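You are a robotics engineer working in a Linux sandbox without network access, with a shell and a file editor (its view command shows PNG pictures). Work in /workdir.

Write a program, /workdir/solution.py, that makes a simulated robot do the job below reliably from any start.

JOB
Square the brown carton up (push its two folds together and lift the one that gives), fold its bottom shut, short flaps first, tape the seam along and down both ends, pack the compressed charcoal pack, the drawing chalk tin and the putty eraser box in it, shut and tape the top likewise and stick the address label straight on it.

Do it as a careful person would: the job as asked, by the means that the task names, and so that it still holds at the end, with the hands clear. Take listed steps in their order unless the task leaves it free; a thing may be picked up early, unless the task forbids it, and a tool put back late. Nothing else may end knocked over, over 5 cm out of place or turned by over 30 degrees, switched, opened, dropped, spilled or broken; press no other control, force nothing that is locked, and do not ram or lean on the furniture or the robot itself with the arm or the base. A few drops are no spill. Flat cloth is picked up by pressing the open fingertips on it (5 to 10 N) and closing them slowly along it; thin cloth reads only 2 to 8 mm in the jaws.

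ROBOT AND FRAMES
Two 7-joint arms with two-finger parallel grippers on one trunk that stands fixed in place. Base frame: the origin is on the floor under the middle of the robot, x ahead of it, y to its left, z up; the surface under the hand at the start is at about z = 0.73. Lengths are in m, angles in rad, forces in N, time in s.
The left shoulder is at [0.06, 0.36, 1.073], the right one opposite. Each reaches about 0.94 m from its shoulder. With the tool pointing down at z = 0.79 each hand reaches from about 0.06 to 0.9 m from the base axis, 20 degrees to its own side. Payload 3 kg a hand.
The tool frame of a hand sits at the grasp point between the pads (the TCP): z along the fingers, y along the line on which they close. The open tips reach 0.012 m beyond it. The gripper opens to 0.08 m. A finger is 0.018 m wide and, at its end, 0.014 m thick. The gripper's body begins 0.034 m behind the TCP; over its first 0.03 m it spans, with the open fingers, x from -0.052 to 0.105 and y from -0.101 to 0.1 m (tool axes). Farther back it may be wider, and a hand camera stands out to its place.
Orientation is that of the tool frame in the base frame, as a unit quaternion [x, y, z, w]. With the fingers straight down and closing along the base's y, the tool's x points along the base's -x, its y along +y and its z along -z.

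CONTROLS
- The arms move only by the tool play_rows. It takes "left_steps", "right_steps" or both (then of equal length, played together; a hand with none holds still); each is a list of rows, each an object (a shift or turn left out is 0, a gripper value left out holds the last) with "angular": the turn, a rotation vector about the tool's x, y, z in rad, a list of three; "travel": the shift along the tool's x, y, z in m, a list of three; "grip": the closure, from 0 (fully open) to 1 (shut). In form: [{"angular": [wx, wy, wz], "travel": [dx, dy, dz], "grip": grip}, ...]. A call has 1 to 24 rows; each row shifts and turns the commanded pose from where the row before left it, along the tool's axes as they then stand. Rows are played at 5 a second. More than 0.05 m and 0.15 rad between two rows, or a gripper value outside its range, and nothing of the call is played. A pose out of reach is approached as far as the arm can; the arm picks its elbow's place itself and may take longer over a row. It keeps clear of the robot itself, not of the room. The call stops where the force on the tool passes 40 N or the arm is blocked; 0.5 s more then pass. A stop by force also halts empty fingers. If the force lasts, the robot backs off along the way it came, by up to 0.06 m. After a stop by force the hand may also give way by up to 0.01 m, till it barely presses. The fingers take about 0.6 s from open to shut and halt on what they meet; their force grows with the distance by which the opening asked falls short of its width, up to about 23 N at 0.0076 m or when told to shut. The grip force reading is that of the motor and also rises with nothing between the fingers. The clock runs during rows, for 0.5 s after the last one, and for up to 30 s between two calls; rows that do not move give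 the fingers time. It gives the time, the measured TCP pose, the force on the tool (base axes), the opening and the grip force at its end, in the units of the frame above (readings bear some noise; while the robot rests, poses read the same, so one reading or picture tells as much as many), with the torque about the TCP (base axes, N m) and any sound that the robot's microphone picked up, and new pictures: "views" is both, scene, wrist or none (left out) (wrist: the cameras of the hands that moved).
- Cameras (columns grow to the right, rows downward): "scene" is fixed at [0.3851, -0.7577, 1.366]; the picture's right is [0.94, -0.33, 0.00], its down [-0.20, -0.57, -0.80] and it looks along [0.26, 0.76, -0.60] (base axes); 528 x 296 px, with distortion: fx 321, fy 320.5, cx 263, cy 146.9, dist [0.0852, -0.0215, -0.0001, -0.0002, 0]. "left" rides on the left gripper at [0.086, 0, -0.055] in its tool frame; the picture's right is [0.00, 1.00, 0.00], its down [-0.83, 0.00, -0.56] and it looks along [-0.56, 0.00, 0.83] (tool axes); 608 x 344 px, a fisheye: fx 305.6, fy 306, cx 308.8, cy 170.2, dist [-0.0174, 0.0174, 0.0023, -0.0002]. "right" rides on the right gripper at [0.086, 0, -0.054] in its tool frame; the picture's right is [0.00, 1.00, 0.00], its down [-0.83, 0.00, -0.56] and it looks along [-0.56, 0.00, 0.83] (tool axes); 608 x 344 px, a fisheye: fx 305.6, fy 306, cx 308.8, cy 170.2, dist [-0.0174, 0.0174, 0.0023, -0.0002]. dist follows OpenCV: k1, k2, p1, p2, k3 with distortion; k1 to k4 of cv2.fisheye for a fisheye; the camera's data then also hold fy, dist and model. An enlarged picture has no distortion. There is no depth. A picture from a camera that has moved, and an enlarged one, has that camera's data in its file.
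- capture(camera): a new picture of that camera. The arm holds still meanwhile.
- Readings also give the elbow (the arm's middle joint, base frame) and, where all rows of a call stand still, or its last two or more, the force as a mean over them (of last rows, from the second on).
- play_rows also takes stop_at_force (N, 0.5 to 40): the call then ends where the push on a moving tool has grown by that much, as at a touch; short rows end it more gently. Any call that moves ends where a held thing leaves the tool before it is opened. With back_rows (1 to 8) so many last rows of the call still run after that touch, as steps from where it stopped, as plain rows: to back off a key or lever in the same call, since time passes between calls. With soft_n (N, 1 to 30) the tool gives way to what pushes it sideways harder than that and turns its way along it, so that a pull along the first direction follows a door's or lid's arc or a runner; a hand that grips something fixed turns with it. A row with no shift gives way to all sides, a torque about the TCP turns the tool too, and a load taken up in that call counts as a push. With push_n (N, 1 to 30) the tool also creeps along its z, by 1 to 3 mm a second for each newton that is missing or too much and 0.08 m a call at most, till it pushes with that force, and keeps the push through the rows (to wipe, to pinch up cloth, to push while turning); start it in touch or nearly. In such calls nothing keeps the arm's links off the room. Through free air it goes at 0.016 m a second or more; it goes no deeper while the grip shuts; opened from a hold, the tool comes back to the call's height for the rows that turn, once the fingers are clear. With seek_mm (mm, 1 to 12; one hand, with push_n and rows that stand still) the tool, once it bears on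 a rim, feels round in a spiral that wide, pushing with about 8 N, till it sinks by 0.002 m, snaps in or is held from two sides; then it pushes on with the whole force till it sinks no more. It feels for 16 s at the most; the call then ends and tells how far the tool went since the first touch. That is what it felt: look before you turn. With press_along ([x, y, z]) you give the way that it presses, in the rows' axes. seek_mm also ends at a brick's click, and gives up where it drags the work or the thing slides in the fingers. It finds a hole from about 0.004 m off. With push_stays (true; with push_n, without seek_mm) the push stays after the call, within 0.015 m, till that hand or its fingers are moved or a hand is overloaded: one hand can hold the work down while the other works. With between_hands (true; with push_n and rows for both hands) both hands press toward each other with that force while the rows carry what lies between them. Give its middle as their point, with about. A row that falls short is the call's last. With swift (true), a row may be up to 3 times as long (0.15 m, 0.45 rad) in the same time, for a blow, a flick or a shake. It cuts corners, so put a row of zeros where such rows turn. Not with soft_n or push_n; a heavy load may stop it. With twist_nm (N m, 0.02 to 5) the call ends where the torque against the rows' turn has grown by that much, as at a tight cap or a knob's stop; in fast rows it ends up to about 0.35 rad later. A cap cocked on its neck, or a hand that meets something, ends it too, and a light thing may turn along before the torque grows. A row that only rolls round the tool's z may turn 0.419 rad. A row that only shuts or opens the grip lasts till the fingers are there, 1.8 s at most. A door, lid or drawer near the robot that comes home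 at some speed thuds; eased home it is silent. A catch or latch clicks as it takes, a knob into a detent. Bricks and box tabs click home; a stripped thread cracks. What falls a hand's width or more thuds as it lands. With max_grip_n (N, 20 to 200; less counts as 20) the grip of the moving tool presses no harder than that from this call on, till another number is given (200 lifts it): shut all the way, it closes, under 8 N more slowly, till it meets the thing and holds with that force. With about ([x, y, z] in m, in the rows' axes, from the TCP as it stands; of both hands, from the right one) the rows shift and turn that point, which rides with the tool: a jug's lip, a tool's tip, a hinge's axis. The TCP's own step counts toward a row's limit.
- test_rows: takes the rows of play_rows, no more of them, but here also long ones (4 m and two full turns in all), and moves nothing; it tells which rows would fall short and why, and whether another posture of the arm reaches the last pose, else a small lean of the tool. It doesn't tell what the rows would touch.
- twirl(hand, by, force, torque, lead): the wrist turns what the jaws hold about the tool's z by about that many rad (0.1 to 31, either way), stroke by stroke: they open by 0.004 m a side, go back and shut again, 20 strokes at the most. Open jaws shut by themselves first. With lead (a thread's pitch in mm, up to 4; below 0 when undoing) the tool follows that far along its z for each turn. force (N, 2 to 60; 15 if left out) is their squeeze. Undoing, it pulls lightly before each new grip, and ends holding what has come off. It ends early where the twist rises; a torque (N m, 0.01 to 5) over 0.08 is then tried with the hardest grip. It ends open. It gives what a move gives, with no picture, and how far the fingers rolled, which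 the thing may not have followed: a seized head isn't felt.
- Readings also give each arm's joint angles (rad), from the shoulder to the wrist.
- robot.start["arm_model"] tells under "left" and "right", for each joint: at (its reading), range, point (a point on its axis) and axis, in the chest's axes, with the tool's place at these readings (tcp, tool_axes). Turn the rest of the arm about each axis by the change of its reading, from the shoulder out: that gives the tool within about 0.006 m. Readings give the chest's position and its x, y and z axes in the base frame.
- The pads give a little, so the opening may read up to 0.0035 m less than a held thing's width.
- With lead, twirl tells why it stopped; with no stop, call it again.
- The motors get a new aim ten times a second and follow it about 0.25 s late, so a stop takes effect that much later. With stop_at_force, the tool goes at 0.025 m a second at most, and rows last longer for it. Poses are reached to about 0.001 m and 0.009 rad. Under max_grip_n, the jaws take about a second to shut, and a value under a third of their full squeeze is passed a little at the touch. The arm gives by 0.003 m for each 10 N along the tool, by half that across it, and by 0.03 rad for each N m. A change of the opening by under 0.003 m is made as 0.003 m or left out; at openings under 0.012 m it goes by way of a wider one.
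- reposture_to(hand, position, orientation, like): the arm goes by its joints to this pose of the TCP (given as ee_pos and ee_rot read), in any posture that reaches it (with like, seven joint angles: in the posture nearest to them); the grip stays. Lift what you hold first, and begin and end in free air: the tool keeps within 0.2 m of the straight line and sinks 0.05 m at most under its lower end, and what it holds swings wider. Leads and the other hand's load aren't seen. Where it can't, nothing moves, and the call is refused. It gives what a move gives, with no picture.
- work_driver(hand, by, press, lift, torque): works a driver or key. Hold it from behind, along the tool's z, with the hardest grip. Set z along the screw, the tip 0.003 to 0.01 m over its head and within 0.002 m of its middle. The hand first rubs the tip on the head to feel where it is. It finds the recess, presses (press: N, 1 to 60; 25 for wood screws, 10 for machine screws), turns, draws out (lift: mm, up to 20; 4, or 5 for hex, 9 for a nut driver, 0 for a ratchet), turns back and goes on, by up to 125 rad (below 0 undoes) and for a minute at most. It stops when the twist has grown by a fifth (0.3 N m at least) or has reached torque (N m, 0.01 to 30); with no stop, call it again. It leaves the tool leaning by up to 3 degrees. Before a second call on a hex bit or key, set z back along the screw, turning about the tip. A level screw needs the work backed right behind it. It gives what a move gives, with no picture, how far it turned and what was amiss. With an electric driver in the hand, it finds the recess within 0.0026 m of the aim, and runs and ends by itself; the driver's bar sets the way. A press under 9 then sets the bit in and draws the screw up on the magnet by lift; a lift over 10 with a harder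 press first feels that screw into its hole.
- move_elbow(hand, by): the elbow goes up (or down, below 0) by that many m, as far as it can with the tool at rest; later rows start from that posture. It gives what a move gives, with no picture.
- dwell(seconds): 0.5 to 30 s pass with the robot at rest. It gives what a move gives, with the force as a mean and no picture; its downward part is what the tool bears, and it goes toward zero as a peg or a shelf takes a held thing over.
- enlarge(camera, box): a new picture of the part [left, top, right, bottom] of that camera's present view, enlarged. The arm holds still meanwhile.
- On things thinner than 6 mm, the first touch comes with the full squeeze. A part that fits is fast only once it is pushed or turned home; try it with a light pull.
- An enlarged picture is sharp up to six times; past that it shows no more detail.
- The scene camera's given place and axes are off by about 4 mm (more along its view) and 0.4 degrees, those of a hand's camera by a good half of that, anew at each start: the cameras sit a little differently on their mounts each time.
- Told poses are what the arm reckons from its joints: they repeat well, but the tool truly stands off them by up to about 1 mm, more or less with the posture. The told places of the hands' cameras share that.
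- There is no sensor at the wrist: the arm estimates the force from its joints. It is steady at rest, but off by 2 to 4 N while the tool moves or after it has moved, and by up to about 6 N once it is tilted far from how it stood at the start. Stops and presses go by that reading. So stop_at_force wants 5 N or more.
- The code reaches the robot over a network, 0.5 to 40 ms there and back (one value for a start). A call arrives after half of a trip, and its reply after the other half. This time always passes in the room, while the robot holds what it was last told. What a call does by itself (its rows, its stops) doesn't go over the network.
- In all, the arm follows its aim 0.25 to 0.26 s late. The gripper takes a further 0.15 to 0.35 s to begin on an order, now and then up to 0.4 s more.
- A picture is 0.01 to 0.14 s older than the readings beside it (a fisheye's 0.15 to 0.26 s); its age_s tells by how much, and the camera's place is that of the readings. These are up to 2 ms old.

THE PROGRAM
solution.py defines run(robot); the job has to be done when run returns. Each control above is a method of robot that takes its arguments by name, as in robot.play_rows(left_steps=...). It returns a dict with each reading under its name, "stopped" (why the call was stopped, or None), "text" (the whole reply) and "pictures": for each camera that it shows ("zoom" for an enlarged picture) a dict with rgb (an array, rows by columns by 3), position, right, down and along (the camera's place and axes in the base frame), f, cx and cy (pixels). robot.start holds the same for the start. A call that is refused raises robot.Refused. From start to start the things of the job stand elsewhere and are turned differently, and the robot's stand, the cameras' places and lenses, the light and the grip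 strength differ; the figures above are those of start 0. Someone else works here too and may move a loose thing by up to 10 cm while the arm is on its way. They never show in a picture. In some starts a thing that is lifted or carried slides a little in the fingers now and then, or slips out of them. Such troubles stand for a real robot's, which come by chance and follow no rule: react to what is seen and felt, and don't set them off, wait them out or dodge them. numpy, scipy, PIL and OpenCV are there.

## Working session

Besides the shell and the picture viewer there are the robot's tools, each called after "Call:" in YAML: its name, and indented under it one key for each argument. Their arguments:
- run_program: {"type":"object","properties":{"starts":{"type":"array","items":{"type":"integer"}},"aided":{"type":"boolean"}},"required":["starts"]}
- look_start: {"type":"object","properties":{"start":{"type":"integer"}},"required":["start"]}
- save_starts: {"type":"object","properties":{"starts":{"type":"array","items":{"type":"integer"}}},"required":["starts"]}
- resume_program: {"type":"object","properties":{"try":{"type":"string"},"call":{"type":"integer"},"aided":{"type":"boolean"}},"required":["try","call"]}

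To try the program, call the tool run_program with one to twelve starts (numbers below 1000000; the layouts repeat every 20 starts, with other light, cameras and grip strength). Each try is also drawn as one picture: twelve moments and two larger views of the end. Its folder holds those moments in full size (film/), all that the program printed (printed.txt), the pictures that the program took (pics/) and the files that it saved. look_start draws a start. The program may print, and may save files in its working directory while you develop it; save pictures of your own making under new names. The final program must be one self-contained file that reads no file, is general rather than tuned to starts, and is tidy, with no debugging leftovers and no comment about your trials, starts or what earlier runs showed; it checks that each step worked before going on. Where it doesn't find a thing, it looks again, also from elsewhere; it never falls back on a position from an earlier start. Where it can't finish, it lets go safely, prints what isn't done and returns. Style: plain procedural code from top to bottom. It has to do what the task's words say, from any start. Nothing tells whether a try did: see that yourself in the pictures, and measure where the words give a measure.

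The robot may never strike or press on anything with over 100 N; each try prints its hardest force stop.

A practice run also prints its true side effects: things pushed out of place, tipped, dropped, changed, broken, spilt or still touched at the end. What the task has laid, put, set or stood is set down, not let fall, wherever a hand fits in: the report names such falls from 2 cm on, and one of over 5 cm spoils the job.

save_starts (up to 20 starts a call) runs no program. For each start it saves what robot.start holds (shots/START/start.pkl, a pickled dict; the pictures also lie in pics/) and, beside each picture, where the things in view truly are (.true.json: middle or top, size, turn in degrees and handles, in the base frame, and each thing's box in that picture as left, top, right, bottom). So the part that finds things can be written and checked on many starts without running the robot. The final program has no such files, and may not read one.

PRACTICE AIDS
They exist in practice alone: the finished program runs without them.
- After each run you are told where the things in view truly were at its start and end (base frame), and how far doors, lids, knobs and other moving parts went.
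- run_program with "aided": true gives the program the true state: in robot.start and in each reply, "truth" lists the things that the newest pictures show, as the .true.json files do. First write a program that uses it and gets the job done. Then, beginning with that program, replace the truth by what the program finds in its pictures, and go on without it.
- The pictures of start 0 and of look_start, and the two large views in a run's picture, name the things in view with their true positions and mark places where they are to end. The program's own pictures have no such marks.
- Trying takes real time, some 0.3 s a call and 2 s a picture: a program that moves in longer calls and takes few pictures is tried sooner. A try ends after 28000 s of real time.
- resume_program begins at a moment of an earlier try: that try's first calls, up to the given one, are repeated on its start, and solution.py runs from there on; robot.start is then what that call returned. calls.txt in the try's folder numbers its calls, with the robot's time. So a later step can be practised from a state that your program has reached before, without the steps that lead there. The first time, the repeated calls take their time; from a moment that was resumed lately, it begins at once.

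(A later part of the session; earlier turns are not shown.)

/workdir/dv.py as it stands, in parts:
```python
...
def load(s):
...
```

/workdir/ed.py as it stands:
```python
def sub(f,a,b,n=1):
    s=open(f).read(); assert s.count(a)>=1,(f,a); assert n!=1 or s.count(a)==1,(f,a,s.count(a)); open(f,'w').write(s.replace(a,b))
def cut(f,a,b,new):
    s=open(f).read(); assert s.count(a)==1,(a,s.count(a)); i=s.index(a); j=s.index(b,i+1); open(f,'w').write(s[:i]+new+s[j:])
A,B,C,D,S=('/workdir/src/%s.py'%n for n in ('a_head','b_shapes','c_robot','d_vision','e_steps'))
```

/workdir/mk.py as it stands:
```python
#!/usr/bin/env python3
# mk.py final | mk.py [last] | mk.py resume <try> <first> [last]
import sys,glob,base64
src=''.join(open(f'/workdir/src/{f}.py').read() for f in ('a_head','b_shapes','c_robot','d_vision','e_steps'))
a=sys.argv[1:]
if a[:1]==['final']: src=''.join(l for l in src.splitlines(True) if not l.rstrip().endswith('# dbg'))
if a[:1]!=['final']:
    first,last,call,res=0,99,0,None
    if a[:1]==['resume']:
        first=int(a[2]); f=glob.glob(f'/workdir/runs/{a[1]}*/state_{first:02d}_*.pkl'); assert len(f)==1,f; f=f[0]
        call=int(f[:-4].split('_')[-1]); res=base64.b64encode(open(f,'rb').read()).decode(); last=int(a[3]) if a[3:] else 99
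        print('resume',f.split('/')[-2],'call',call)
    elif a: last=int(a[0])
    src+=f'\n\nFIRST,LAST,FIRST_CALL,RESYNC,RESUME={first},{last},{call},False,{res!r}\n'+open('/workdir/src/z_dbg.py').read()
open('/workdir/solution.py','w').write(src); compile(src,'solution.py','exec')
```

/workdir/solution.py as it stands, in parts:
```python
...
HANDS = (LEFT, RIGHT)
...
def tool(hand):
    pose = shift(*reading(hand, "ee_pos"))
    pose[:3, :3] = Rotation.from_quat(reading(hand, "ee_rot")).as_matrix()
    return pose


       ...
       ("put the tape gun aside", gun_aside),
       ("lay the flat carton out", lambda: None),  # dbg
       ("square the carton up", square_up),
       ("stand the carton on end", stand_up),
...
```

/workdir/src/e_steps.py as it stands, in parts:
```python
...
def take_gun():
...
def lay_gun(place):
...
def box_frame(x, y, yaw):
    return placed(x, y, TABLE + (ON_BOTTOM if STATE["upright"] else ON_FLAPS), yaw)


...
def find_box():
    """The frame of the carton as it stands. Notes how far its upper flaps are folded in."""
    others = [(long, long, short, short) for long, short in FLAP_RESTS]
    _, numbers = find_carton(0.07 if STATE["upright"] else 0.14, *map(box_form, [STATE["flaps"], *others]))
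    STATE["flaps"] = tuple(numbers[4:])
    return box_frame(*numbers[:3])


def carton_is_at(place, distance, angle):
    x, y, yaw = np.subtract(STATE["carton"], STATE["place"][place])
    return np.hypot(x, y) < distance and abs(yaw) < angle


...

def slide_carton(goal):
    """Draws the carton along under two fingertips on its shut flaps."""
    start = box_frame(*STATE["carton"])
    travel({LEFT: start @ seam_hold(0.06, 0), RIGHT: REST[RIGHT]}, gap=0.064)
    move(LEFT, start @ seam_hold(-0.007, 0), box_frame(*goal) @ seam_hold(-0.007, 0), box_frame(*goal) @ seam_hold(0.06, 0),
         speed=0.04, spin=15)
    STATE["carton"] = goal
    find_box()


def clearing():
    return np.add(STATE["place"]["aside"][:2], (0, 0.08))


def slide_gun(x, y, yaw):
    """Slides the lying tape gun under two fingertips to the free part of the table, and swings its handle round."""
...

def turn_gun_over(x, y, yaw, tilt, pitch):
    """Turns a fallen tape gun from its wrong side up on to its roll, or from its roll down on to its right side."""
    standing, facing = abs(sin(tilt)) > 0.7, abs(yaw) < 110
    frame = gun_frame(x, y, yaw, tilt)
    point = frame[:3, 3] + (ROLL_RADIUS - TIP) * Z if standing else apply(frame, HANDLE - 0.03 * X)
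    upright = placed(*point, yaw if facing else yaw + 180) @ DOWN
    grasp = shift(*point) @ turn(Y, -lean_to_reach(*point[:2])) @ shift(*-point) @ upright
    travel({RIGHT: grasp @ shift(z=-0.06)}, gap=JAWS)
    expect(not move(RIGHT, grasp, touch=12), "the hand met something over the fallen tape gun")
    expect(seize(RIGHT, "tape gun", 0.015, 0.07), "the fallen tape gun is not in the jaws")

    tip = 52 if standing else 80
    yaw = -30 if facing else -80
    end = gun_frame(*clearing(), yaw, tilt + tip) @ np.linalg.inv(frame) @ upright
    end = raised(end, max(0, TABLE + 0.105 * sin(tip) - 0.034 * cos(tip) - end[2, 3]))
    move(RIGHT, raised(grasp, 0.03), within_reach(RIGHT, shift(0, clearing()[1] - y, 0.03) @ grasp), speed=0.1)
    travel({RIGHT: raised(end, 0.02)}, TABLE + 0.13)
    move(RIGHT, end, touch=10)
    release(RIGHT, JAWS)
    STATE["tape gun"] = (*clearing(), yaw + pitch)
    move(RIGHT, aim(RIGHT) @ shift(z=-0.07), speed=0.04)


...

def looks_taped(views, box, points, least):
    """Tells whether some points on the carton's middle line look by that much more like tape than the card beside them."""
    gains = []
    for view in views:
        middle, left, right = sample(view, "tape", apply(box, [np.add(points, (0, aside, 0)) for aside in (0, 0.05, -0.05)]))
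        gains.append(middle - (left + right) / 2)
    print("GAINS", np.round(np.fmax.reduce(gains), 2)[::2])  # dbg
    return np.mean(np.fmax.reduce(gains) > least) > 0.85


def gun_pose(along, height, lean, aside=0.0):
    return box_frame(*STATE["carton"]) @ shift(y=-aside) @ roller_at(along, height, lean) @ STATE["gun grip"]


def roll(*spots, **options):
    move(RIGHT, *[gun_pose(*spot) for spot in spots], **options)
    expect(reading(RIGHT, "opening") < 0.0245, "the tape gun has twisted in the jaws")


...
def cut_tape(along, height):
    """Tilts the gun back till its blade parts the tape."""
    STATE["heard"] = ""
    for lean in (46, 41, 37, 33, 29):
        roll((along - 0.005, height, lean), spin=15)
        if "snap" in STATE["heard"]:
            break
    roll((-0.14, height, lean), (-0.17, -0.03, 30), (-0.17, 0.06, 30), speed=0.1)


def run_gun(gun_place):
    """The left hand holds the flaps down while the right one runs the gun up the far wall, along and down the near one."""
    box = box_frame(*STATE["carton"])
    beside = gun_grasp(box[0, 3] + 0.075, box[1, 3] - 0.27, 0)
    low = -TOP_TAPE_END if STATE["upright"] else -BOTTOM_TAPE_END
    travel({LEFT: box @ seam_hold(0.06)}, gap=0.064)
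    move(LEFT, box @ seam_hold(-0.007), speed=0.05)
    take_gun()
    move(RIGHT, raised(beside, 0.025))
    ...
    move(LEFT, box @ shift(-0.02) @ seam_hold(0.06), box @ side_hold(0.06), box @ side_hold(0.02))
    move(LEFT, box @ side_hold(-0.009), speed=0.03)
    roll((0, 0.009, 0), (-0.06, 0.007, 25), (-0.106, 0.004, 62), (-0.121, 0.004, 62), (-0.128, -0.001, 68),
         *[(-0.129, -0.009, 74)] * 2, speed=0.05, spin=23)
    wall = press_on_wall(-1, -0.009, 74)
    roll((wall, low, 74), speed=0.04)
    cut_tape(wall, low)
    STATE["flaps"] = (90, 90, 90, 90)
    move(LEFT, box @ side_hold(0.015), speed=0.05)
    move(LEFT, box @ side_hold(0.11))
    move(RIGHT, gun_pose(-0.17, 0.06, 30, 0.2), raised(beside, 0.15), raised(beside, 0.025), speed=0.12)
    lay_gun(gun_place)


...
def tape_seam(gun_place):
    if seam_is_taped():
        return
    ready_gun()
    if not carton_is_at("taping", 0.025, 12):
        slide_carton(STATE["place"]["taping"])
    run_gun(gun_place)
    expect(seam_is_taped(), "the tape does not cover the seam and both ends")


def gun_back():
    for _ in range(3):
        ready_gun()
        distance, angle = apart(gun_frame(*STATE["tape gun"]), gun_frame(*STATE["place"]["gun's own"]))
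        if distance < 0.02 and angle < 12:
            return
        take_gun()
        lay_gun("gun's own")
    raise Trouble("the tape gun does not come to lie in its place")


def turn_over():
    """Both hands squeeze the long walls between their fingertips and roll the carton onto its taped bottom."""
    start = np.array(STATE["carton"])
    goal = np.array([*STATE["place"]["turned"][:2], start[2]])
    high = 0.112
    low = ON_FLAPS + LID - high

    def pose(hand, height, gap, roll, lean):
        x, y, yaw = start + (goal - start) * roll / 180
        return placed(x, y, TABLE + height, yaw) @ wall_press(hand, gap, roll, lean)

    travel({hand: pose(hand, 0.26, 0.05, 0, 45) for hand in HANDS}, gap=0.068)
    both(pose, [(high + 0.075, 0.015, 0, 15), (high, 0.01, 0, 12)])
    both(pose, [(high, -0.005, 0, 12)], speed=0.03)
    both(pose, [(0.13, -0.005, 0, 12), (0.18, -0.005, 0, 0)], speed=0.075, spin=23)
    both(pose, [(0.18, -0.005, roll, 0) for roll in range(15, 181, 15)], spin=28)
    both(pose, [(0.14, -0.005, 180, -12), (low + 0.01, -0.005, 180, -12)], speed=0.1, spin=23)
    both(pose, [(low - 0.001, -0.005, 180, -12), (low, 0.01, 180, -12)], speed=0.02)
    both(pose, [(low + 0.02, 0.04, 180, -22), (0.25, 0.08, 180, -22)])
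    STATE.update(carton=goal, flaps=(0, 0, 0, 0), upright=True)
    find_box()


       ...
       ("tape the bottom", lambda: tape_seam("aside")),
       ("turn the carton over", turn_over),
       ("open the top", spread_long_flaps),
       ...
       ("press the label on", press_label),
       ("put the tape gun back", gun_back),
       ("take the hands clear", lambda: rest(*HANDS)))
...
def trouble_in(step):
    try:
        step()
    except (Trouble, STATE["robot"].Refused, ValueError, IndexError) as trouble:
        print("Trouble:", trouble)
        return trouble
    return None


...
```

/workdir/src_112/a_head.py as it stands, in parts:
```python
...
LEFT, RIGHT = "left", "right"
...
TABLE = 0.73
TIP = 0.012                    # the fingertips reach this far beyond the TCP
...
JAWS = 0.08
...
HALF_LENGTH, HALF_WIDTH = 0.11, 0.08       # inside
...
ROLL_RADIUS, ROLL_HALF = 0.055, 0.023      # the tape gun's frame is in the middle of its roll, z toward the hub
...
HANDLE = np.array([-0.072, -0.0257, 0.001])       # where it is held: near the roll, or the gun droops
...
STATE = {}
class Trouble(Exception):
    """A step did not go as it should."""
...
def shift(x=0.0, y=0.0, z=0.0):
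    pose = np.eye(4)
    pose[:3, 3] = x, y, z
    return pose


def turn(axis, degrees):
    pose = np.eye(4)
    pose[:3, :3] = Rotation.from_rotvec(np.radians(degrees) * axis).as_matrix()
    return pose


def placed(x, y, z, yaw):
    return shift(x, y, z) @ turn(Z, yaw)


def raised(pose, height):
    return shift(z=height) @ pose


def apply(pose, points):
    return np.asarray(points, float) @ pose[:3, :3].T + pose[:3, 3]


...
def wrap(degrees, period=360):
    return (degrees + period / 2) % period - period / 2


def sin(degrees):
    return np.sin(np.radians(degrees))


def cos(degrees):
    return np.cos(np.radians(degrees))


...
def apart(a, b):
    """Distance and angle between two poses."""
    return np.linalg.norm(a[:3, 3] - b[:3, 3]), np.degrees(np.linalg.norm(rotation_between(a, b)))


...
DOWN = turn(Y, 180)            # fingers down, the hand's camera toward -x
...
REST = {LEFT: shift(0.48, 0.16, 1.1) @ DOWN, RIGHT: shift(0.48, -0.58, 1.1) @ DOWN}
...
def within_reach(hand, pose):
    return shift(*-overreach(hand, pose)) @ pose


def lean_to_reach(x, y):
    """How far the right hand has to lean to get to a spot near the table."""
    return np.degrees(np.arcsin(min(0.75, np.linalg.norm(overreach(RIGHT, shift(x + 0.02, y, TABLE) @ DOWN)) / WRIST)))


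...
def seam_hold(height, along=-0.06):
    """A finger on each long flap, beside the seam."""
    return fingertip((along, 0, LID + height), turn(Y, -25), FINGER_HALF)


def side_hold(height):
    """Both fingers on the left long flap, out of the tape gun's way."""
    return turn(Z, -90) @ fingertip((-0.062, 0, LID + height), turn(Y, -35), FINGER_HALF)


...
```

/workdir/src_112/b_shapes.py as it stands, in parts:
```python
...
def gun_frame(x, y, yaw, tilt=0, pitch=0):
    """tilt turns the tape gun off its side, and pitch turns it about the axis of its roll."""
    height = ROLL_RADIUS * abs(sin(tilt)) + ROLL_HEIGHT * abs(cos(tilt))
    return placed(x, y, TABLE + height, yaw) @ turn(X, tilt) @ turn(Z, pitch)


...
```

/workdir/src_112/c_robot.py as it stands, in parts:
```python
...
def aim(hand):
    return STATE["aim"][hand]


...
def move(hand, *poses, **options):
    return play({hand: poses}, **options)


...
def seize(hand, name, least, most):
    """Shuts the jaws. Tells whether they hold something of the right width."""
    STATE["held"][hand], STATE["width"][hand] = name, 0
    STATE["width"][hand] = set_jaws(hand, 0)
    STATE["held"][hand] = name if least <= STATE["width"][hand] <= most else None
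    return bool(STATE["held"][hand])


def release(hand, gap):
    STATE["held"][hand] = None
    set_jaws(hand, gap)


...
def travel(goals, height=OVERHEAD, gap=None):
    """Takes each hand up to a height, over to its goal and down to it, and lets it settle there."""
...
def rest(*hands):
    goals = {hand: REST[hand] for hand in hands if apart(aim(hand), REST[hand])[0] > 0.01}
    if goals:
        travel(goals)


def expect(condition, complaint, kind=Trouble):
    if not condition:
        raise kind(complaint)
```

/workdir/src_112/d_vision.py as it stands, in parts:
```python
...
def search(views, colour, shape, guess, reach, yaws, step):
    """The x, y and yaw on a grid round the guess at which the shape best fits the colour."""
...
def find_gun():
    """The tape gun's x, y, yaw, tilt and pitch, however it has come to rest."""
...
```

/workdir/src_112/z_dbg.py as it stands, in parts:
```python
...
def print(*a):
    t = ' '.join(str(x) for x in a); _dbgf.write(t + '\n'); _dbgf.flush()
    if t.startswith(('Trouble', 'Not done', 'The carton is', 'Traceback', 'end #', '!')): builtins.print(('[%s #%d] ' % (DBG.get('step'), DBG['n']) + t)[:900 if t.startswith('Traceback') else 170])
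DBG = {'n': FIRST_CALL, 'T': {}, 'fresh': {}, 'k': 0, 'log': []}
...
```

View /workdir/runs/112_start133/film.png

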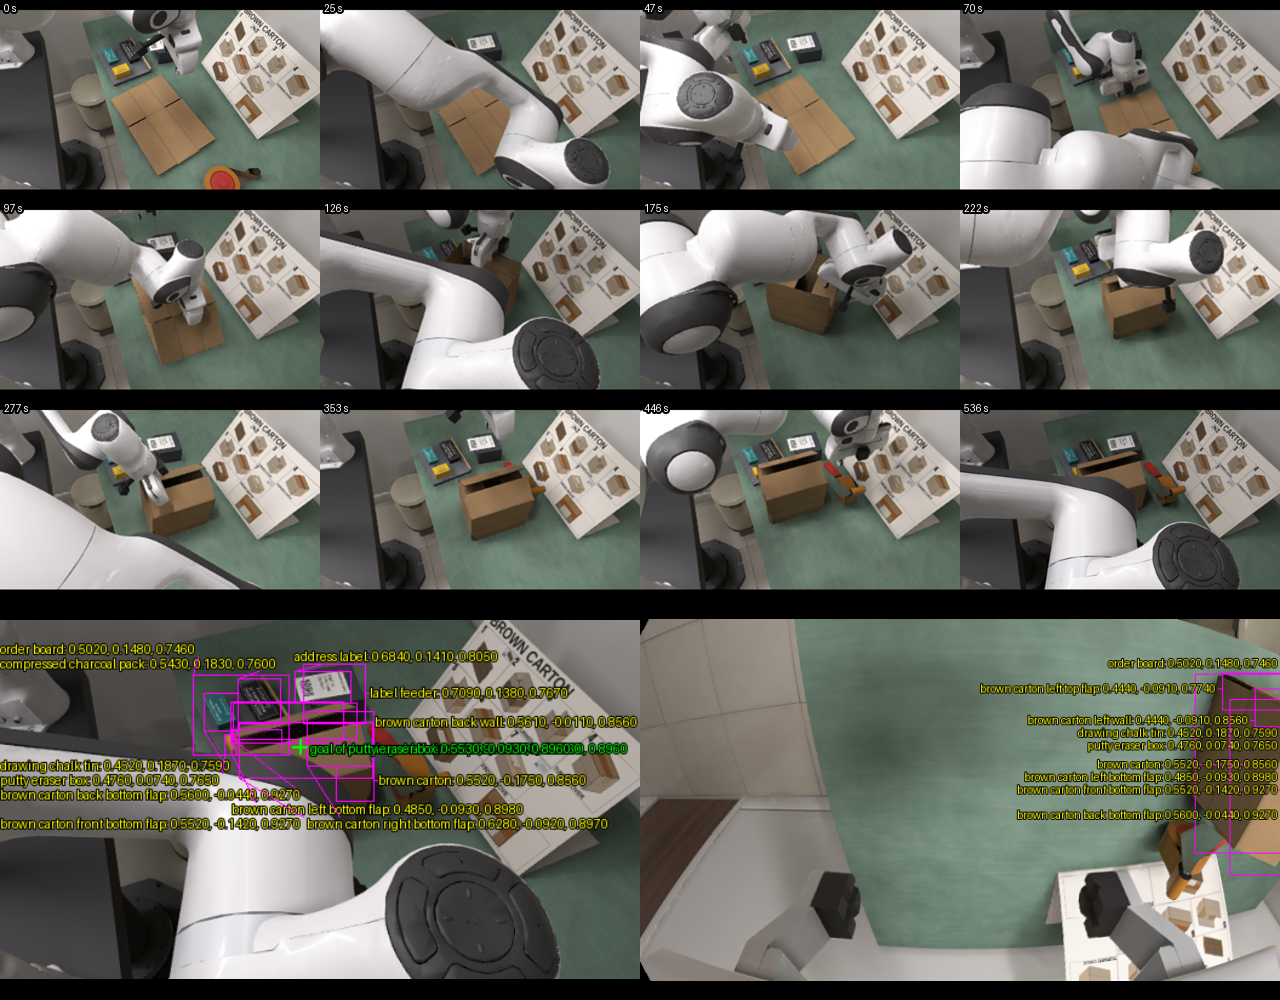

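```bash
cd /workdir && for d in runs/*; do if [ -f $d/dbg.txt ]; then f=$d/dbg.txt; else f=$d/printed.txt; fi; if grep -q "slipped out\|has slid" $f; then echo "$d: $(grep -h "Trouble\|Not done\|The carton is" $f | sed 's/Trouble: //; s/the //g; s/slipped out of jaws/OUT/; s/has slid in jaws/SLID/' | cut -c1-50 | tr '\n' ';')"; fi; done; ls runs | awk -F_ '$1>=87' | wc -l
```

```text
runs/077_start11: tape gun SLID;tape gun SLID;tape gun SLID;Trouble while letting go: stopped in row 12 (right;Not done: tape bottom; turn carton over; open top;;
runs/077_start2: tape gun SLID;tape gun SLID;tape gun SLID;Not done: tape bottom; turn carton over; open top;;
runs/077_start4: tape gun SLID;tape gun SLID;tape gun SLID;Not done: tape bottom; turn carton over; open top;;
runs/077_start6: tape gun SLID;tape gun SLID;tape gun SLID;Not done: tape bottom; turn carton over; open top;;
runs/077_start7: tape gun SLID;tape gun SLID;tape gun SLID;Not done: tape bottom; turn carton over; open top;;
runs/077_start8: tape gun SLID;tape gun SLID;tape gun SLID;Not done: tape bottom; turn carton over; open top;;
runs/084_start22: tape gun SLID;tape gun SLID;tape gun SLID;Not done: tape bottom; turn carton over; open top;;
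runs/087_start26: tape gun SLID;The carton is packed, taped and labelled.;
runs/087_start39: tape gun SLID;stopped in row 18 (right hand): force on tool pass;The carton is packed, taped and labelled.;
runs/088_start41: tape gun SLID;tape gun OUT;tape gun SLID;The carton is packed, taped and labelled.;
runs/088_start54: tape gun OUT;charcoal pack OUT;tape gun SLID;tape gun OUT;tape gun SLID;The carton is packed, taped and labelled.;
runs/096_start66: tape gun SLID;tape gun SLID;tape gun SLID;tape gun SLID;tape gun SLID;tape gun SLID;tape gun SLID;tape gun SLID;tape gun SLID;tape gun SLID;tape gun SLID;tape gun SLID;Not done: tape bottom; turn carton over; open top;;
runs/096_start70: tape gun OUT;The carton is packed, taped and labelled.;
runs/096_start72: tape gun SLID;tape gun SLID;tape gun SLID;tape gun SLID;The carton is packed, taped and labelled.;
runs/096_start75: tape gun SLID;tape gun SLID;tape gun SLID;tape gun SLID;tape gun SLID;tape gun SLID;tape gun SLID;tape gun SLID;tape gun SLID;tape gun SLID;tape gun SLID;tape gun SLID;Not done: tape bottom; turn carton over; open top;;
runs/099_start66: tape gun SLID;tape gun SLID;tape gun SLID;The carton is packed, taped and labelled.;
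runs/099_start75: tape does not cover seam and its end;tape does not cover seam and its end;tape does not cover seam and its end;tape gun SLID;The carton is packed, taped and labelled.;
runs/103_start101: tape gun SLID;tape does not cover seam and both ends;tape does not cover seam and both ends;tape gun OUT;tape does not cover seam and both ends;tape does not cover seam and both ends;Not done: tape bottom; turn carton over; open top;;
runs/103_start104: tape does not cover seam and both ends;tape does not cover seam and both ends;tape gun OUT;stopped in row 12 (right hand): force on tool pass;tape gun SLID;tape gun OUT;Not done: tape bottom; turn carton over; open top;;
runs/103_start36: tape gun SLID;tape gun SLID;tape does not cover seam and both ends;tape gun SLID;tape does not cover seam and both ends;tape does not cover seam and both ends;Not done: tape bottom; turn carton over; open top;;
runs/104_start105: stopped in row 16 (left hand): arm was blocked (fo;stopped in row 3 (left hand): arm was blocked; com;stopped in row 3 (left hand): arm was blocked; com;stopped in row 3 (left hand): arm was blocked; com;stopped in row 2 (left hand): arm was blocked; com;stopped in row 3 (left hand): arm was blocked; com;stopped in row 3 (left hand): arm was blocked; com;stopped in row 3 (left hand): arm was blocked; com;stopped in row 2 (left hand): arm was blocked; com;stopped in row 3 (left hand): arm was blocked; com;stopped in row 3 (left hand): arm was blocked; com;stopped in row 3 (left hand): arm was blocked (for;stopped in row 16 (left hand): arm was blocked; co;tape gun OUT;stopped in row 3 (left hand): arm was blocked (for;stopped in row 3 (left hand): arm was blocked; com;Not done: tape top; take label; lay label on carto;
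runs/109_start105: tape gun OUT;The carton is packed, taped and labelled.;
runs/109_start108: tape gun OUT;tape gun OUT;chalk tin OUT;stopped in row 1 (right hand): force on tool passe;carton is not seen as it should be;carton is not seen as it should be;carton is not seen as it should be;Not done: fold top's long flaps; tape top; take la;
runs/109_start111: tape gun OUT;tape gun OUT;The carton is packed, taped and labelled.;
runs/111_start115: tape gun SLID;tape gun OUT;The carton is packed, taped and labelled.;
runs/111_start119: eraser box OUT;The carton is packed, taped and labelled.;
runs/112_start125: tape gun OUT;The carton is packed, taped and labelled.;
runs/112_start133: tape gun SLID;tape gun OUT;hand met something over fallen tape gun;hand met something over fallen tape gun;hand met something over fallen tape gun;hand met something over fallen tape gun;Not done: tape bottom; turn carton over; open top;;
85
```

```bash
cd /workdir && python3 - <<'EOF'
import glob,re,numpy as np
for f in sorted(glob.glob('runs/*/log.txt')):
    L=open(f).read().split('\n')
    for i,l in enumerate(L):
        if 'left the tool' in l and 'fold_short' not in l and 'stopped in' in l:
            hand='L' if '(left hand)' in l else 'R'
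            j=i
            while j>0 and 'seize' not in L[j] and not ('set_jaws' in L[j] and 'take_' in L[j]): j-=1
            def P(s):
                m=re.search(hand+r'\[([^\]]*)\]',s); return np.array(eval(m.group(1))) if m else None
            t=lambda s:int(s.split()[1][1:])
            pts=[P(s) for s in L[j:i+1] if P(s) is not None]
            d=sum(np.linalg.norm(a-b) for a,b in zip(pts,pts[1:]))
            print(f.split('/')[1],l.split()[0],l.split()[3][:40],'dt',t(l)-t(L[j]),'dist %.2f'%d,'from',pts[0].round(2),'at',pts[-1].round(2),re.search(r'row \d+',l).group(0))
EOF
```

```text
060_start6 107 travel:347<experiment:1185 dt 4 dist 0.29 from [ 0.58 -0.8   0.76] at [ 0.58 -0.8   1.05] row 5
062_start6 107 experiment:1187<_run:1205 dt 4 dist 0.38 from [ 0.58 -0.8   0.76] at [ 0.64 -0.48  0.93] row 14
071_start11 109 roll:910<tape_seam:956 dt 8 dist 0.62 from [ 0.57 -0.77  0.76] at [ 0.74 -0.34  1.12] row 4
074_start7 99 let_go:1135<<module>:74 dt 148 dist 5.02 from [ 0.54 -0.57  0.76] at [ 0.68 -0.23  0.9 ] row 2
075_start3 235 travel:389<pack:1106 dt 2 dist 0.15 from [0.47 0.04 0.78] at [0.47 0.04 0.93] row 3
075_start7 127 roll:926<tape_seam:972 dt 8 dist 0.62 from [ 0.53 -0.75  0.76] at [ 0.74 -0.34  1.12] row 4
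077_start11 188 let_go:1308<<module>:74 dt 12 dist 0.83 from [ 0.57 -0.77  0.76] at [ 0.78 -0.34  1.12] row 12
078_start11 191 experiment:1456<_run:1463 dt 4 dist 0.06 from [ 0.78 -0.24  1.12] at [ 0.78 -0.3   1.12] row 2
084_start30 129 run_gun:1125<tape_seam:1164 dt 4 dist 0.27 from [ 0.58 -0.73  0.76] at [ 0.62 -0.51  0.86] row 9
103_start101 292 run_gun:1214<tape_seam:1251 dt 7 dist 0.38 from [ 0.58 -0.68  0.76] at [ 0.66 -0.45  0.92] row 10
103_start104 265 run_gun:1214<tape_seam:1251 dt 5 dist 0.35 from [ 0.53 -0.68  0.76] at [ 0.63 -0.46  0.86] row 5
103_start104 383 run_gun:1233<tape_seam:1251 dt 55 dist 2.09 from [ 0.52 -0.68  0.76] at [ 0.63 -0.46  0.89] row 24
104_start105 443 let_go:1502<<module>:74 dt 32 dist 1.08 from [ 0.63 -0.71  0.76] at [ 0.72 -0.38  1.09] row 19
109_start105 383 run_gun:1215<tape_seam:1255 dt 6 dist 0.40 from [ 0.63 -0.71  0.76] at [ 0.67 -0.44  0.91] row 11
109_start108 141 run_gun:1215<tape_seam:1255 dt 6 dist 0.34 from [ 0.63 -0.77  0.76] at [ 0.62 -0.53  0.85] row 4
109_start108 167 roll:1169<run_gun:1216 dt 9 dist 0.50 from [ 0.62 -0.55  0.76] at [ 0.78 -0.31  1.05] row 5
109_start108 345 travel:486<pack:1434 dt 2 dist 0.04 from [0.56 0.14 0.77] at [0.56 0.14 0.81] row 1
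109_start111 141 run_gun:1215<tape_seam:1255 dt 7 dist 0.51 from [ 0.59 -0.77  0.76] at [ 0.71 -0.47  1.  ] row 16
109_start111 226 run_gun:1237<tape_seam:1255 dt 55 dist 2.07 from [ 0.56 -0.66  0.76] at [ 0.62 -0.53  0.82] row 6
111_start115 172 run_gun:1222<tape_seam:1262 dt 6 dist 0.47 from [ 0.63 -0.76  0.76] at [ 0.69 -0.48  0.97] row 13
111_start119 295 travel:487<pack:1441 dt 2 dist 0.18 from [0.57 0.14 0.78] at [0.57 0.1  0.95] row 6
```

```bash
cd /workdir && python3 - <<'EOF'
from ed import *
cut(S,"def slide_carton(goal):","def clearing():",'''def slide_carton(*goals):
    """Draws the carton along under two fingertips on its shut flaps."""
    path = [box_frame(*spot) @ seam_hold(-0.007, 0) for spot in (STATE["carton"], *goals)]
    travel({LEFT: REST[LEFT], RIGHT: raised(path[0], 0.067)}, gap=0.064)
    move(RIGHT, *path, raised(path[-1], 0.067), speed=0.04, spin=15)
    STATE["carton"] = goals[-1]
    find_box()


''')
cut(S,"def turn_gun_over(","def looks_taped(",'''def stands(tilt):
    return abs(sin(tilt)) > 0.7


def pinch_gun(x, y, yaw, tilt):
    """Lifts a fallen tape gun by its handle, or by its roll if it stands on that. Gives the hand's pose on the gun."""
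    frame = gun_frame(x, y, yaw, tilt)
    on_handle = apply(frame, HANDLE - 0.03 * X * (cos(tilt) < 0))
    point = frame[:3, 3] + (ROLL_RADIUS - TIP) * Z if stands(tilt) else on_handle
    upright = placed(*point, yaw if abs(yaw) < 110 else yaw + 180) @ DOWN
    grasp = shift(*point) @ turn(Y, -lean_to_reach(*point[:2])) @ shift(*-point) @ upright
    travel({RIGHT: grasp @ shift(z=-0.06)}, gap=JAWS)
    expect(not move(RIGHT, grasp, touch=12), "the hand met something over the fallen tape gun")
    expect(seize(RIGHT, "tape gun", 0.015, 0.07), "the fallen tape gun is not in the jaws")
    move(RIGHT, raised(grasp, 0.03), speed=0.1)
    return np.linalg.inv(frame) @ (upright if stands(tilt) else grasp)


def set_gun_down(end, height, spot):
    travel({RIGHT: raised(end, 0.02)}, height)
    move(RIGHT, end, touch=10)
    release(RIGHT, JAWS)
    STATE["tape gun"] = spot
    move(RIGHT, aim(RIGHT) @ shift(z=-0.07), speed=0.04)


def turn_gun_over(x, y, yaw, tilt, pitch):
    """Turns a fallen tape gun from its wrong side up on to its roll, or from its roll down on to its right side."""
    hold = pinch_gun(x, y, yaw, tilt)
    tip = 52 if stands(tilt) else 80
    yaw = -30 if abs(yaw) < 110 else -80
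    end = gun_frame(*clearing(), yaw, tilt + tip) @ hold
    end = raised(end, max(0, TABLE + 0.105 * sin(tip) - 0.034 * cos(tip) - end[2, 3]))
    move(RIGHT, within_reach(RIGHT, shift(y=clearing()[1] - y) @ aim(RIGHT)), speed=0.1)
    set_gun_down(end, TABLE + 0.13, (*clearing(), yaw + pitch))


def lift_gun_across(x, y, yaw, tilt):
    """Lifts a fallen tape gun, as it is, over the carton to its place aside."""
    hold = pinch_gun(x, y, yaw, tilt)
    spot = (*STATE["place"]["aside"][:2], 0 if abs(yaw) < 110 else 180)
    move(RIGHT, within_reach(RIGHT, raised(aim(RIGHT), 0.25)), speed=0.1)
    set_gun_down(gun_frame(*spot, tilt) @ hold, TABLE + 0.37, spot)


def ready_gun():
    """Leaves the carton at its place for taping, and well to its right the tape gun, on its side and handle first."""
    left, front, right = (np.add(STATE["place"]["packing"], (0, aside, 0)) for aside in (0.1, 0, -0.25))
    for _ in range(12):
        rest(LEFT)
        x, y, yaw, tilt, pitch = find_gun()
        handle = apply(gun_frame(x, y, yaw, tilt, pitch), HANDLE)
        room_from = max(y, handle[1], clearing()[1] + 0.1) + 0.125 + HALF_WIDTH
        if room_from > left[1] + 0.015 and STATE["carton"][1] > right[1] + 0.03:
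            slide_carton(front, right)
        elif room_from > left[1] + 0.015:
            lift_gun_across(x, y, wrap(yaw), tilt)
        elif STATE["carton"][1] < min(room_from, left[1] - 0.03):
            slide_carton(left)
        elif not stands(tilt) and (abs(wrap(yaw)) > 75 or lean_to_reach(*handle[:2]) > 0
                                   or room_from > STATE["place"]["taping"][1] - 0.025):
            slide_gun(x, y, wrap(yaw))
        elif cos(tilt) < 0.7:
            turn_gun_over(x, y, wrap(yaw), tilt, pitch)
        elif not carton_is_at("taping", 0.025, 12):
            slide_carton(STATE["place"]["taping"])
        else:
            return
    raise Trouble("the tape gun cannot be set right")


''')
sub(S,'''    if not carton_is_at("taping", 0.025, 12):
        slide_carton(STATE["place"]["taping"])
    run_gun(gun_place)''','''    run_gun(gun_place)''')
cut(S,"def gun_back():","def turn_over():",'''def put_gun(place):
    """Makes sure that the tape gun lies at a place."""
    for _ in range(3):
        distance, angle = apart(gun_frame(*find_gun()), gun_frame(*STATE["place"][place]))
        if distance < 0.02 and angle < 12:
            return
        ready_gun()
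        take_gun()
        lay_gun(place)
    raise Trouble("the tape gun does not come to lie in its place")


''')
sub(S,'''("put the tape gun back", gun_back)''','''("put the tape gun back", lambda: put_gun("gun's own"))''')
sub(S,'''       ("turn the carton over", turn_over),''','''       ("turn the carton over", turn_over),''')
sub(S,'''    start = np.array(STATE["carton"])
    goal = np.array([*STATE["place"]["turned"]''','''    put_gun("aside")
    start = np.array(STATE["carton"])
    goal = np.array([*STATE["place"]["turned"]''')
sub(S,'''    roll((-0.14, height, lean), (-0.17, -0.03, 30), (-0.17, 0.06, 30), speed=0.1)
''','''    roll((-0.14, height, lean), (-0.17, -0.03, 30), (-0.17, 0.02, 30, 0.2), speed=0.1)
''')
sub(S,'''    move(LEFT, box @ side_hold(0.015), speed=0.05)
    move(LEFT, box @ side_hold(0.11))
    move(RIGHT, gun_pose(-0.17, 0.06, 30, 0.2), raised(beside, 0.15), raised(beside, 0.025), speed=0.12)
    lay_gun(gun_place)
''','''    move(RIGHT, raised(beside, 0.15), raised(beside, 0.025), speed=0.12)
    lay_gun(gun_place)
    move(LEFT, box @ side_hold(0.015), speed=0.05)
    move(LEFT, box @ side_hold(0.11))
''')
EOF
python3 - <<'EOF'
import pickle,glob,numpy as np
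for d in sorted(glob.glob('/workdir/runs/111_*'))+sorted(glob.glob('/workdir/runs/109_*')):
    s=pickle.load(open(sorted(glob.glob(d+'/state_07_*'))[0],'rb'))
    print(d[-3:],{k[:4]:tuple(round(float(x),3) for x in v[:2]) for k,v in s['place'].items() if k in ('taping','packing','aside',"gun's own")}, glob.glob(d+'/state_07_*')[0][-7:-4], (glob.glob(d+'/state_15_*')+['       '])[0][-7:-4])
EOF
```

```text
112 {'tapi': (0.62, -0.225), 'pack': (0.56, -0.23), 'asid': (0.6, -0.745), "gun'": (0.625, -0.527)} 125 352
113 {'tapi': (0.62, -0.18), 'pack': (0.56, -0.185), 'asid': (0.6, -0.7), "gun'": (0.655, -0.496)} 124 359
114 {'tapi': (0.62, -0.17), 'pack': (0.56, -0.17), 'asid': (0.7, -0.665), "gun'": (0.71, -0.479)} 123 356
115 {'tapi': (0.62, -0.22), 'pack': (0.56, -0.225), 'asid': (0.705, -0.74), "gun'": (0.72, -0.502)} 123 456
116 {'tapi': (0.62, -0.23), 'pack': (0.56, -0.235), 'asid': (0.7, -0.75), "gun'": (0.765, -0.497)} 123 349
117 {'tapi': (0.62, -0.17), 'pack': (0.56, -0.175), 'asid': (0.6, -0.69), "gun'": (0.61, -0.48)} 126 371
118 {'tapi': (0.62, -0.17), 'pack': (0.56, -0.17), 'asid': (0.645, -0.665), "gun'": (0.701, -0.476)} 123 354
119 {'tapi': (0.62, -0.17), 'pack': (0.56, -0.17), 'asid': (0.7, -0.662), "gun'": (0.732, -0.419)} 124 392
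120 {'tapi': (0.62, -0.175), 'pack': (0.56, -0.18), 'asid': (0.65, -0.695), "gun'": (0.699, -0.5)} 121 353
121 {'tapi': (0.62, -0.17), 'pack': (0.56, -0.17), 'asid': (0.65, -0.657), "gun'": (0.65, -0.398)} 128 361
122 {'tapi': (0.65, -0.17), 'pack': (0.605, -0.17), 'asid': (0.75, -0.685), "gun'": (0.8, -0.511)} 117 343
123 {'tapi': (0.62, -0.21), 'pack': (0.56, -0.215), 'asid': (0.605, -0.73), "gun'": (0.633, -0.502)} 126 364
105 {'tapi': (0.62, -0.17), 'pack': (0.56, -0.17), 'asid': (0.7, -0.68), "gun'": (0.738, -0.545)} 125 364
106 {'tapi': (0.62, -0.22), 'pack': (0.56, -0.225), 'asid': (0.65, -0.74), "gun'": (0.682, -0.544)} 126 365
108 {'tapi': (0.62, -0.23), 'pack': (0.56, -0.235), 'asid': (0.7, -0.75), "gun'": (0.718, -0.549)} 123    
109 {'tapi': (0.62, -0.17), 'pack': (0.56, -0.17), 'asid': (0.655, -0.652), "gun'": (0.696, -0.436)} 123 354
110 {'tapi': (0.62, -0.205), 'pack': (0.56, -0.21), 'asid': (0.65, -0.725), "gun'": (0.667, -0.553)} 125 353
111 {'tapi': (0.62, -0.235), 'pack': (0.56, -0.24), 'asid': (0.65, -0.752), "gun'": (0.69, -0.505)} 123 411
```

```bash
cd /workdir && python3 - <<'EOF'
from ed import *
sub(S,'''        room_from = max(y, handle[1], clearing()[1] + 0.1) + 0.125 + HALF_WIDTH
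''','''        room_from = max(y, handle[1]) + 0.125 + HALF_WIDTH      # a carton left of this leaves room for the hand
''')
sub(S,'''STATE["carton"][1] < min(room_from, left[1] - 0.03):''','''STATE["carton"][1] < np.clip(room_from, front[1] - 0.1, left[1] - 0.03):''')
sub(S,'''    put_gun("aside")
    start = np.array''','''    start = np.array''')
sub(S,'''       ("lay the flat carton out", lambda: None),  # dbg
''','')
sub(S,'''       ("turn the carton over", turn_over),''','''       ("lay the tape gun aside", lambda: put_gun("aside")),
       ("turn the carton over", turn_over),''')
Zf='/workdir/src/z_dbg.py'
s=open(Zf).read()
s+='''
# ---- fault injection: INJECT = {'gun': [row numbers of successive carries], 'goods': [...]} or 'random'
INJECT = globals().get('INJECT')
_call2, _seize, _pow, _cut, _pinch_gun = call, seize, press_on_wall, cut_tape, pinch_gun
def seize(hand, name, *a):
    ok = _seize(hand, name, *a); DBG['air'] = None
    import sys
    if ok and INJECT and name != 'carton' and sys._getframe(1).f_code.co_name in ('take_gun', 'take_goods') and sys._getframe(2).f_code.co_name in ('run_gun', 'pack'):
        kind = 'gun' if name == 'tape gun' else 'goods'
        if 'plan' not in DBG:
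            rng = np.random.default_rng(int(abs(STATE['robot'].start['left_ee_pos'][0]) * 1e4 + np.asarray(STATE['robot'].start.get('pictures', {}).get('left', {}).get('rgb', [0])).sum() % 9973))
            DBG['plan'] = {k: list(v(rng) if callable(v) else v) for k, v in INJECT.items()}
            print('! plan', DBG['plan'])
        if DBG['plan'].get(kind): DBG['air'] = DBG['plan'][kind].pop(0) or None
    return ok
def press_on_wall(*a):
    DBG['air'] = None
    return _pow(*a)
def call(control, **a):
    hand = next((h for h in HANDS if STATE['held'][h]), None)
    rows = a.get(f'{hand}_steps')
    if not (DBG.get('air') and rows) or 'grip' in rows[0] or 'stop_at_force' in a: return _call2(control, **a)
    if DBG['air'] > len(rows):
        DBG['air'] -= len(rows); return _call2(control, **a)
    i = DBG['air'] - 1; DBG['air'] = None
    a = {k: [dict(r) for r in v[:i + 4]] for k, v in a.items()}
    a[f'{hand}_steps'][i]['grip'] = max(0, 1 - (STATE['width'][hand] + 0.014) / JAWS)
    r = dict(_call2(control, **a)); _call2('dwell', seconds=0.5)
    print('! dropped', STATE['held'][hand], np.round(tool(hand)[:3, 3], 2))
    r['stopped'] = 'stopped in row 1: the held thing left the tool'; r['text'] += r['stopped']
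    return r
'''
open(Zf,'w').write(s)
s=open('/workdir/mk.py').read()
s=s.replace("import sys,glob,base64","import sys,glob,base64,os").replace('''{res!r}\\n'+open''','''{res!r}\\nINJECT={os.environ.get("INJECT")}\\n'+open''')
open('/workdir/mk.py','w').write(s)
s=open('/workdir/mkx.py').read()
s=s.replace("import sys,glob,base64","import sys,glob,base64,os").replace('''{res!r}\\n'+open''','''{res!r}\\nINJECT={os.environ.get("INJECT")}\\n'+open''')
open('/workdir/mkx.py','w').write(s)
EOF
INJECT="{'gun':lambda r:[int(x) for x in (r.integers(33,42),r.integers(24,42),0)]}" python3 mk.py 7; grep -n "^INJECT" solution.py; ./lg 111_start112 136 150
```

```text
1648:INJECT={'gun':lambda r:[int(x) for x in (r.integers(33,42),r.integers(24,42),0)]}
1729:INJECT = globals().get('INJECT')
137 t252 take_gun:863| R[0.5281,-0.7704,0.8141] F[1.9,-1.1,1.8] o0.0561 | bbf=89 fbf=89 lbf=90 lw=88 rbf=90 c[0.621,-0.307,0.856] y0 t90 | 
138 t254 take_gun:864| R[0.5274,-0.7706,0.7581] F[0.0,-3.9,2.3] o0.0561 | bbf=89 fbf=89 lbf=90 lw=88 rbf=90 c[0.621,-0.307,0.856] y0 t90 | 
139 t256 set_jaws:416| R[0.527,-0.7704,0.7583] F[-0.1,-2.4,2.3] o0.0219 | bbf=89 fbf=89 lbf=90 lw=88 rbf=90 c[0.621,-0.307,0.856] y0 t90 | 
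141 t257 take_gun:867| R[0.5273,-0.7699,0.7826] F[0.0,-0.6,-5.3] o0.0219 | bbf=89 fbf=89 lbf=90 lw=88 rbf=90 c[0.621,-0.307,0.856] y0 t90 | 
142 t259 run_gun:1221| R[0.6271,-0.5215,0.7832] F[-0.2,-1.3,-3.0] o0.0219 | bbf=89 fbf=89 lbf=90 lw=88 rbf=90 c[0.621,-0.307,0.856] y0 t90 | 
143 t263 run_gun:1222| R[0.7502,-0.4409,1.0524] F[-0.1,-0.4,-7.7] o0.0219 | bbf=90 fbf=89 lbf=90 lw=88 rbf=90 c[0.621,-0.307,0.856] y0 t90 | 
144 t266 roll:1176| R[0.7606,-0.2209,1.0313] F[-1.9,0.0,-6.8] o0.0219 | bbf=90 fbf=90 lbf=90 lw=88 rbf=90 c[0.621,-0.307,0.856] y0 t90 | 
146 t267 roll:1176| R[0.7438,-0.2214,1.0321] F[4.7,-0.8,-9.7] o0.0219 | bbf=90 fbf=90 lbf=90 lw=88 rbf=90 c[0.621,-0.307,0.856] y0 t90 | 
147 t268 roll:1176| R[0.7429,-0.2214,1.0319] F[5.8,-1.0,-8.4] o0.0219 | bbf=90 fbf=90 lbf=90 lw=88 rbf=90 c[0.621,-0.307,0.856] y0 t90 | 
148 t271 roll:1176| R[0.7635,-0.2205,1.0965] F[-0.1,-0.8,-6.4] o0.0219 | bbf=90 fbf=89 lbf=90 lw=88 rbf=90 c[0.621,-0.307,0.856] y1 t90 | heard: rip
149 t272 roll:1176| R[0.7633,-0.2206,1.0936] F[0.0,-0.4,-6.2] o0.0219 | bbf=90 fbf=89 lbf=90 lw=88 rbf=90 c[0.621,-0.307,0.856] y1 t90 | 
150 t273 roll:1176| R[0.7633,-0.2207,1.092] F[-0.7,-0.4,-5.3] o0.0219 | bbf=90 fbf=90 lbf=90 lw=88 rbf=90 c[0.621,-0.307,0.856] y1 t90 | 
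```

```bash
cd /workdir && INJECT="{'gun':lambda r:[int(x) for x in (r.integers(31,39),r.integers(18,39),0)]}" python3 mk.py 7
```

```text
(no output)
```

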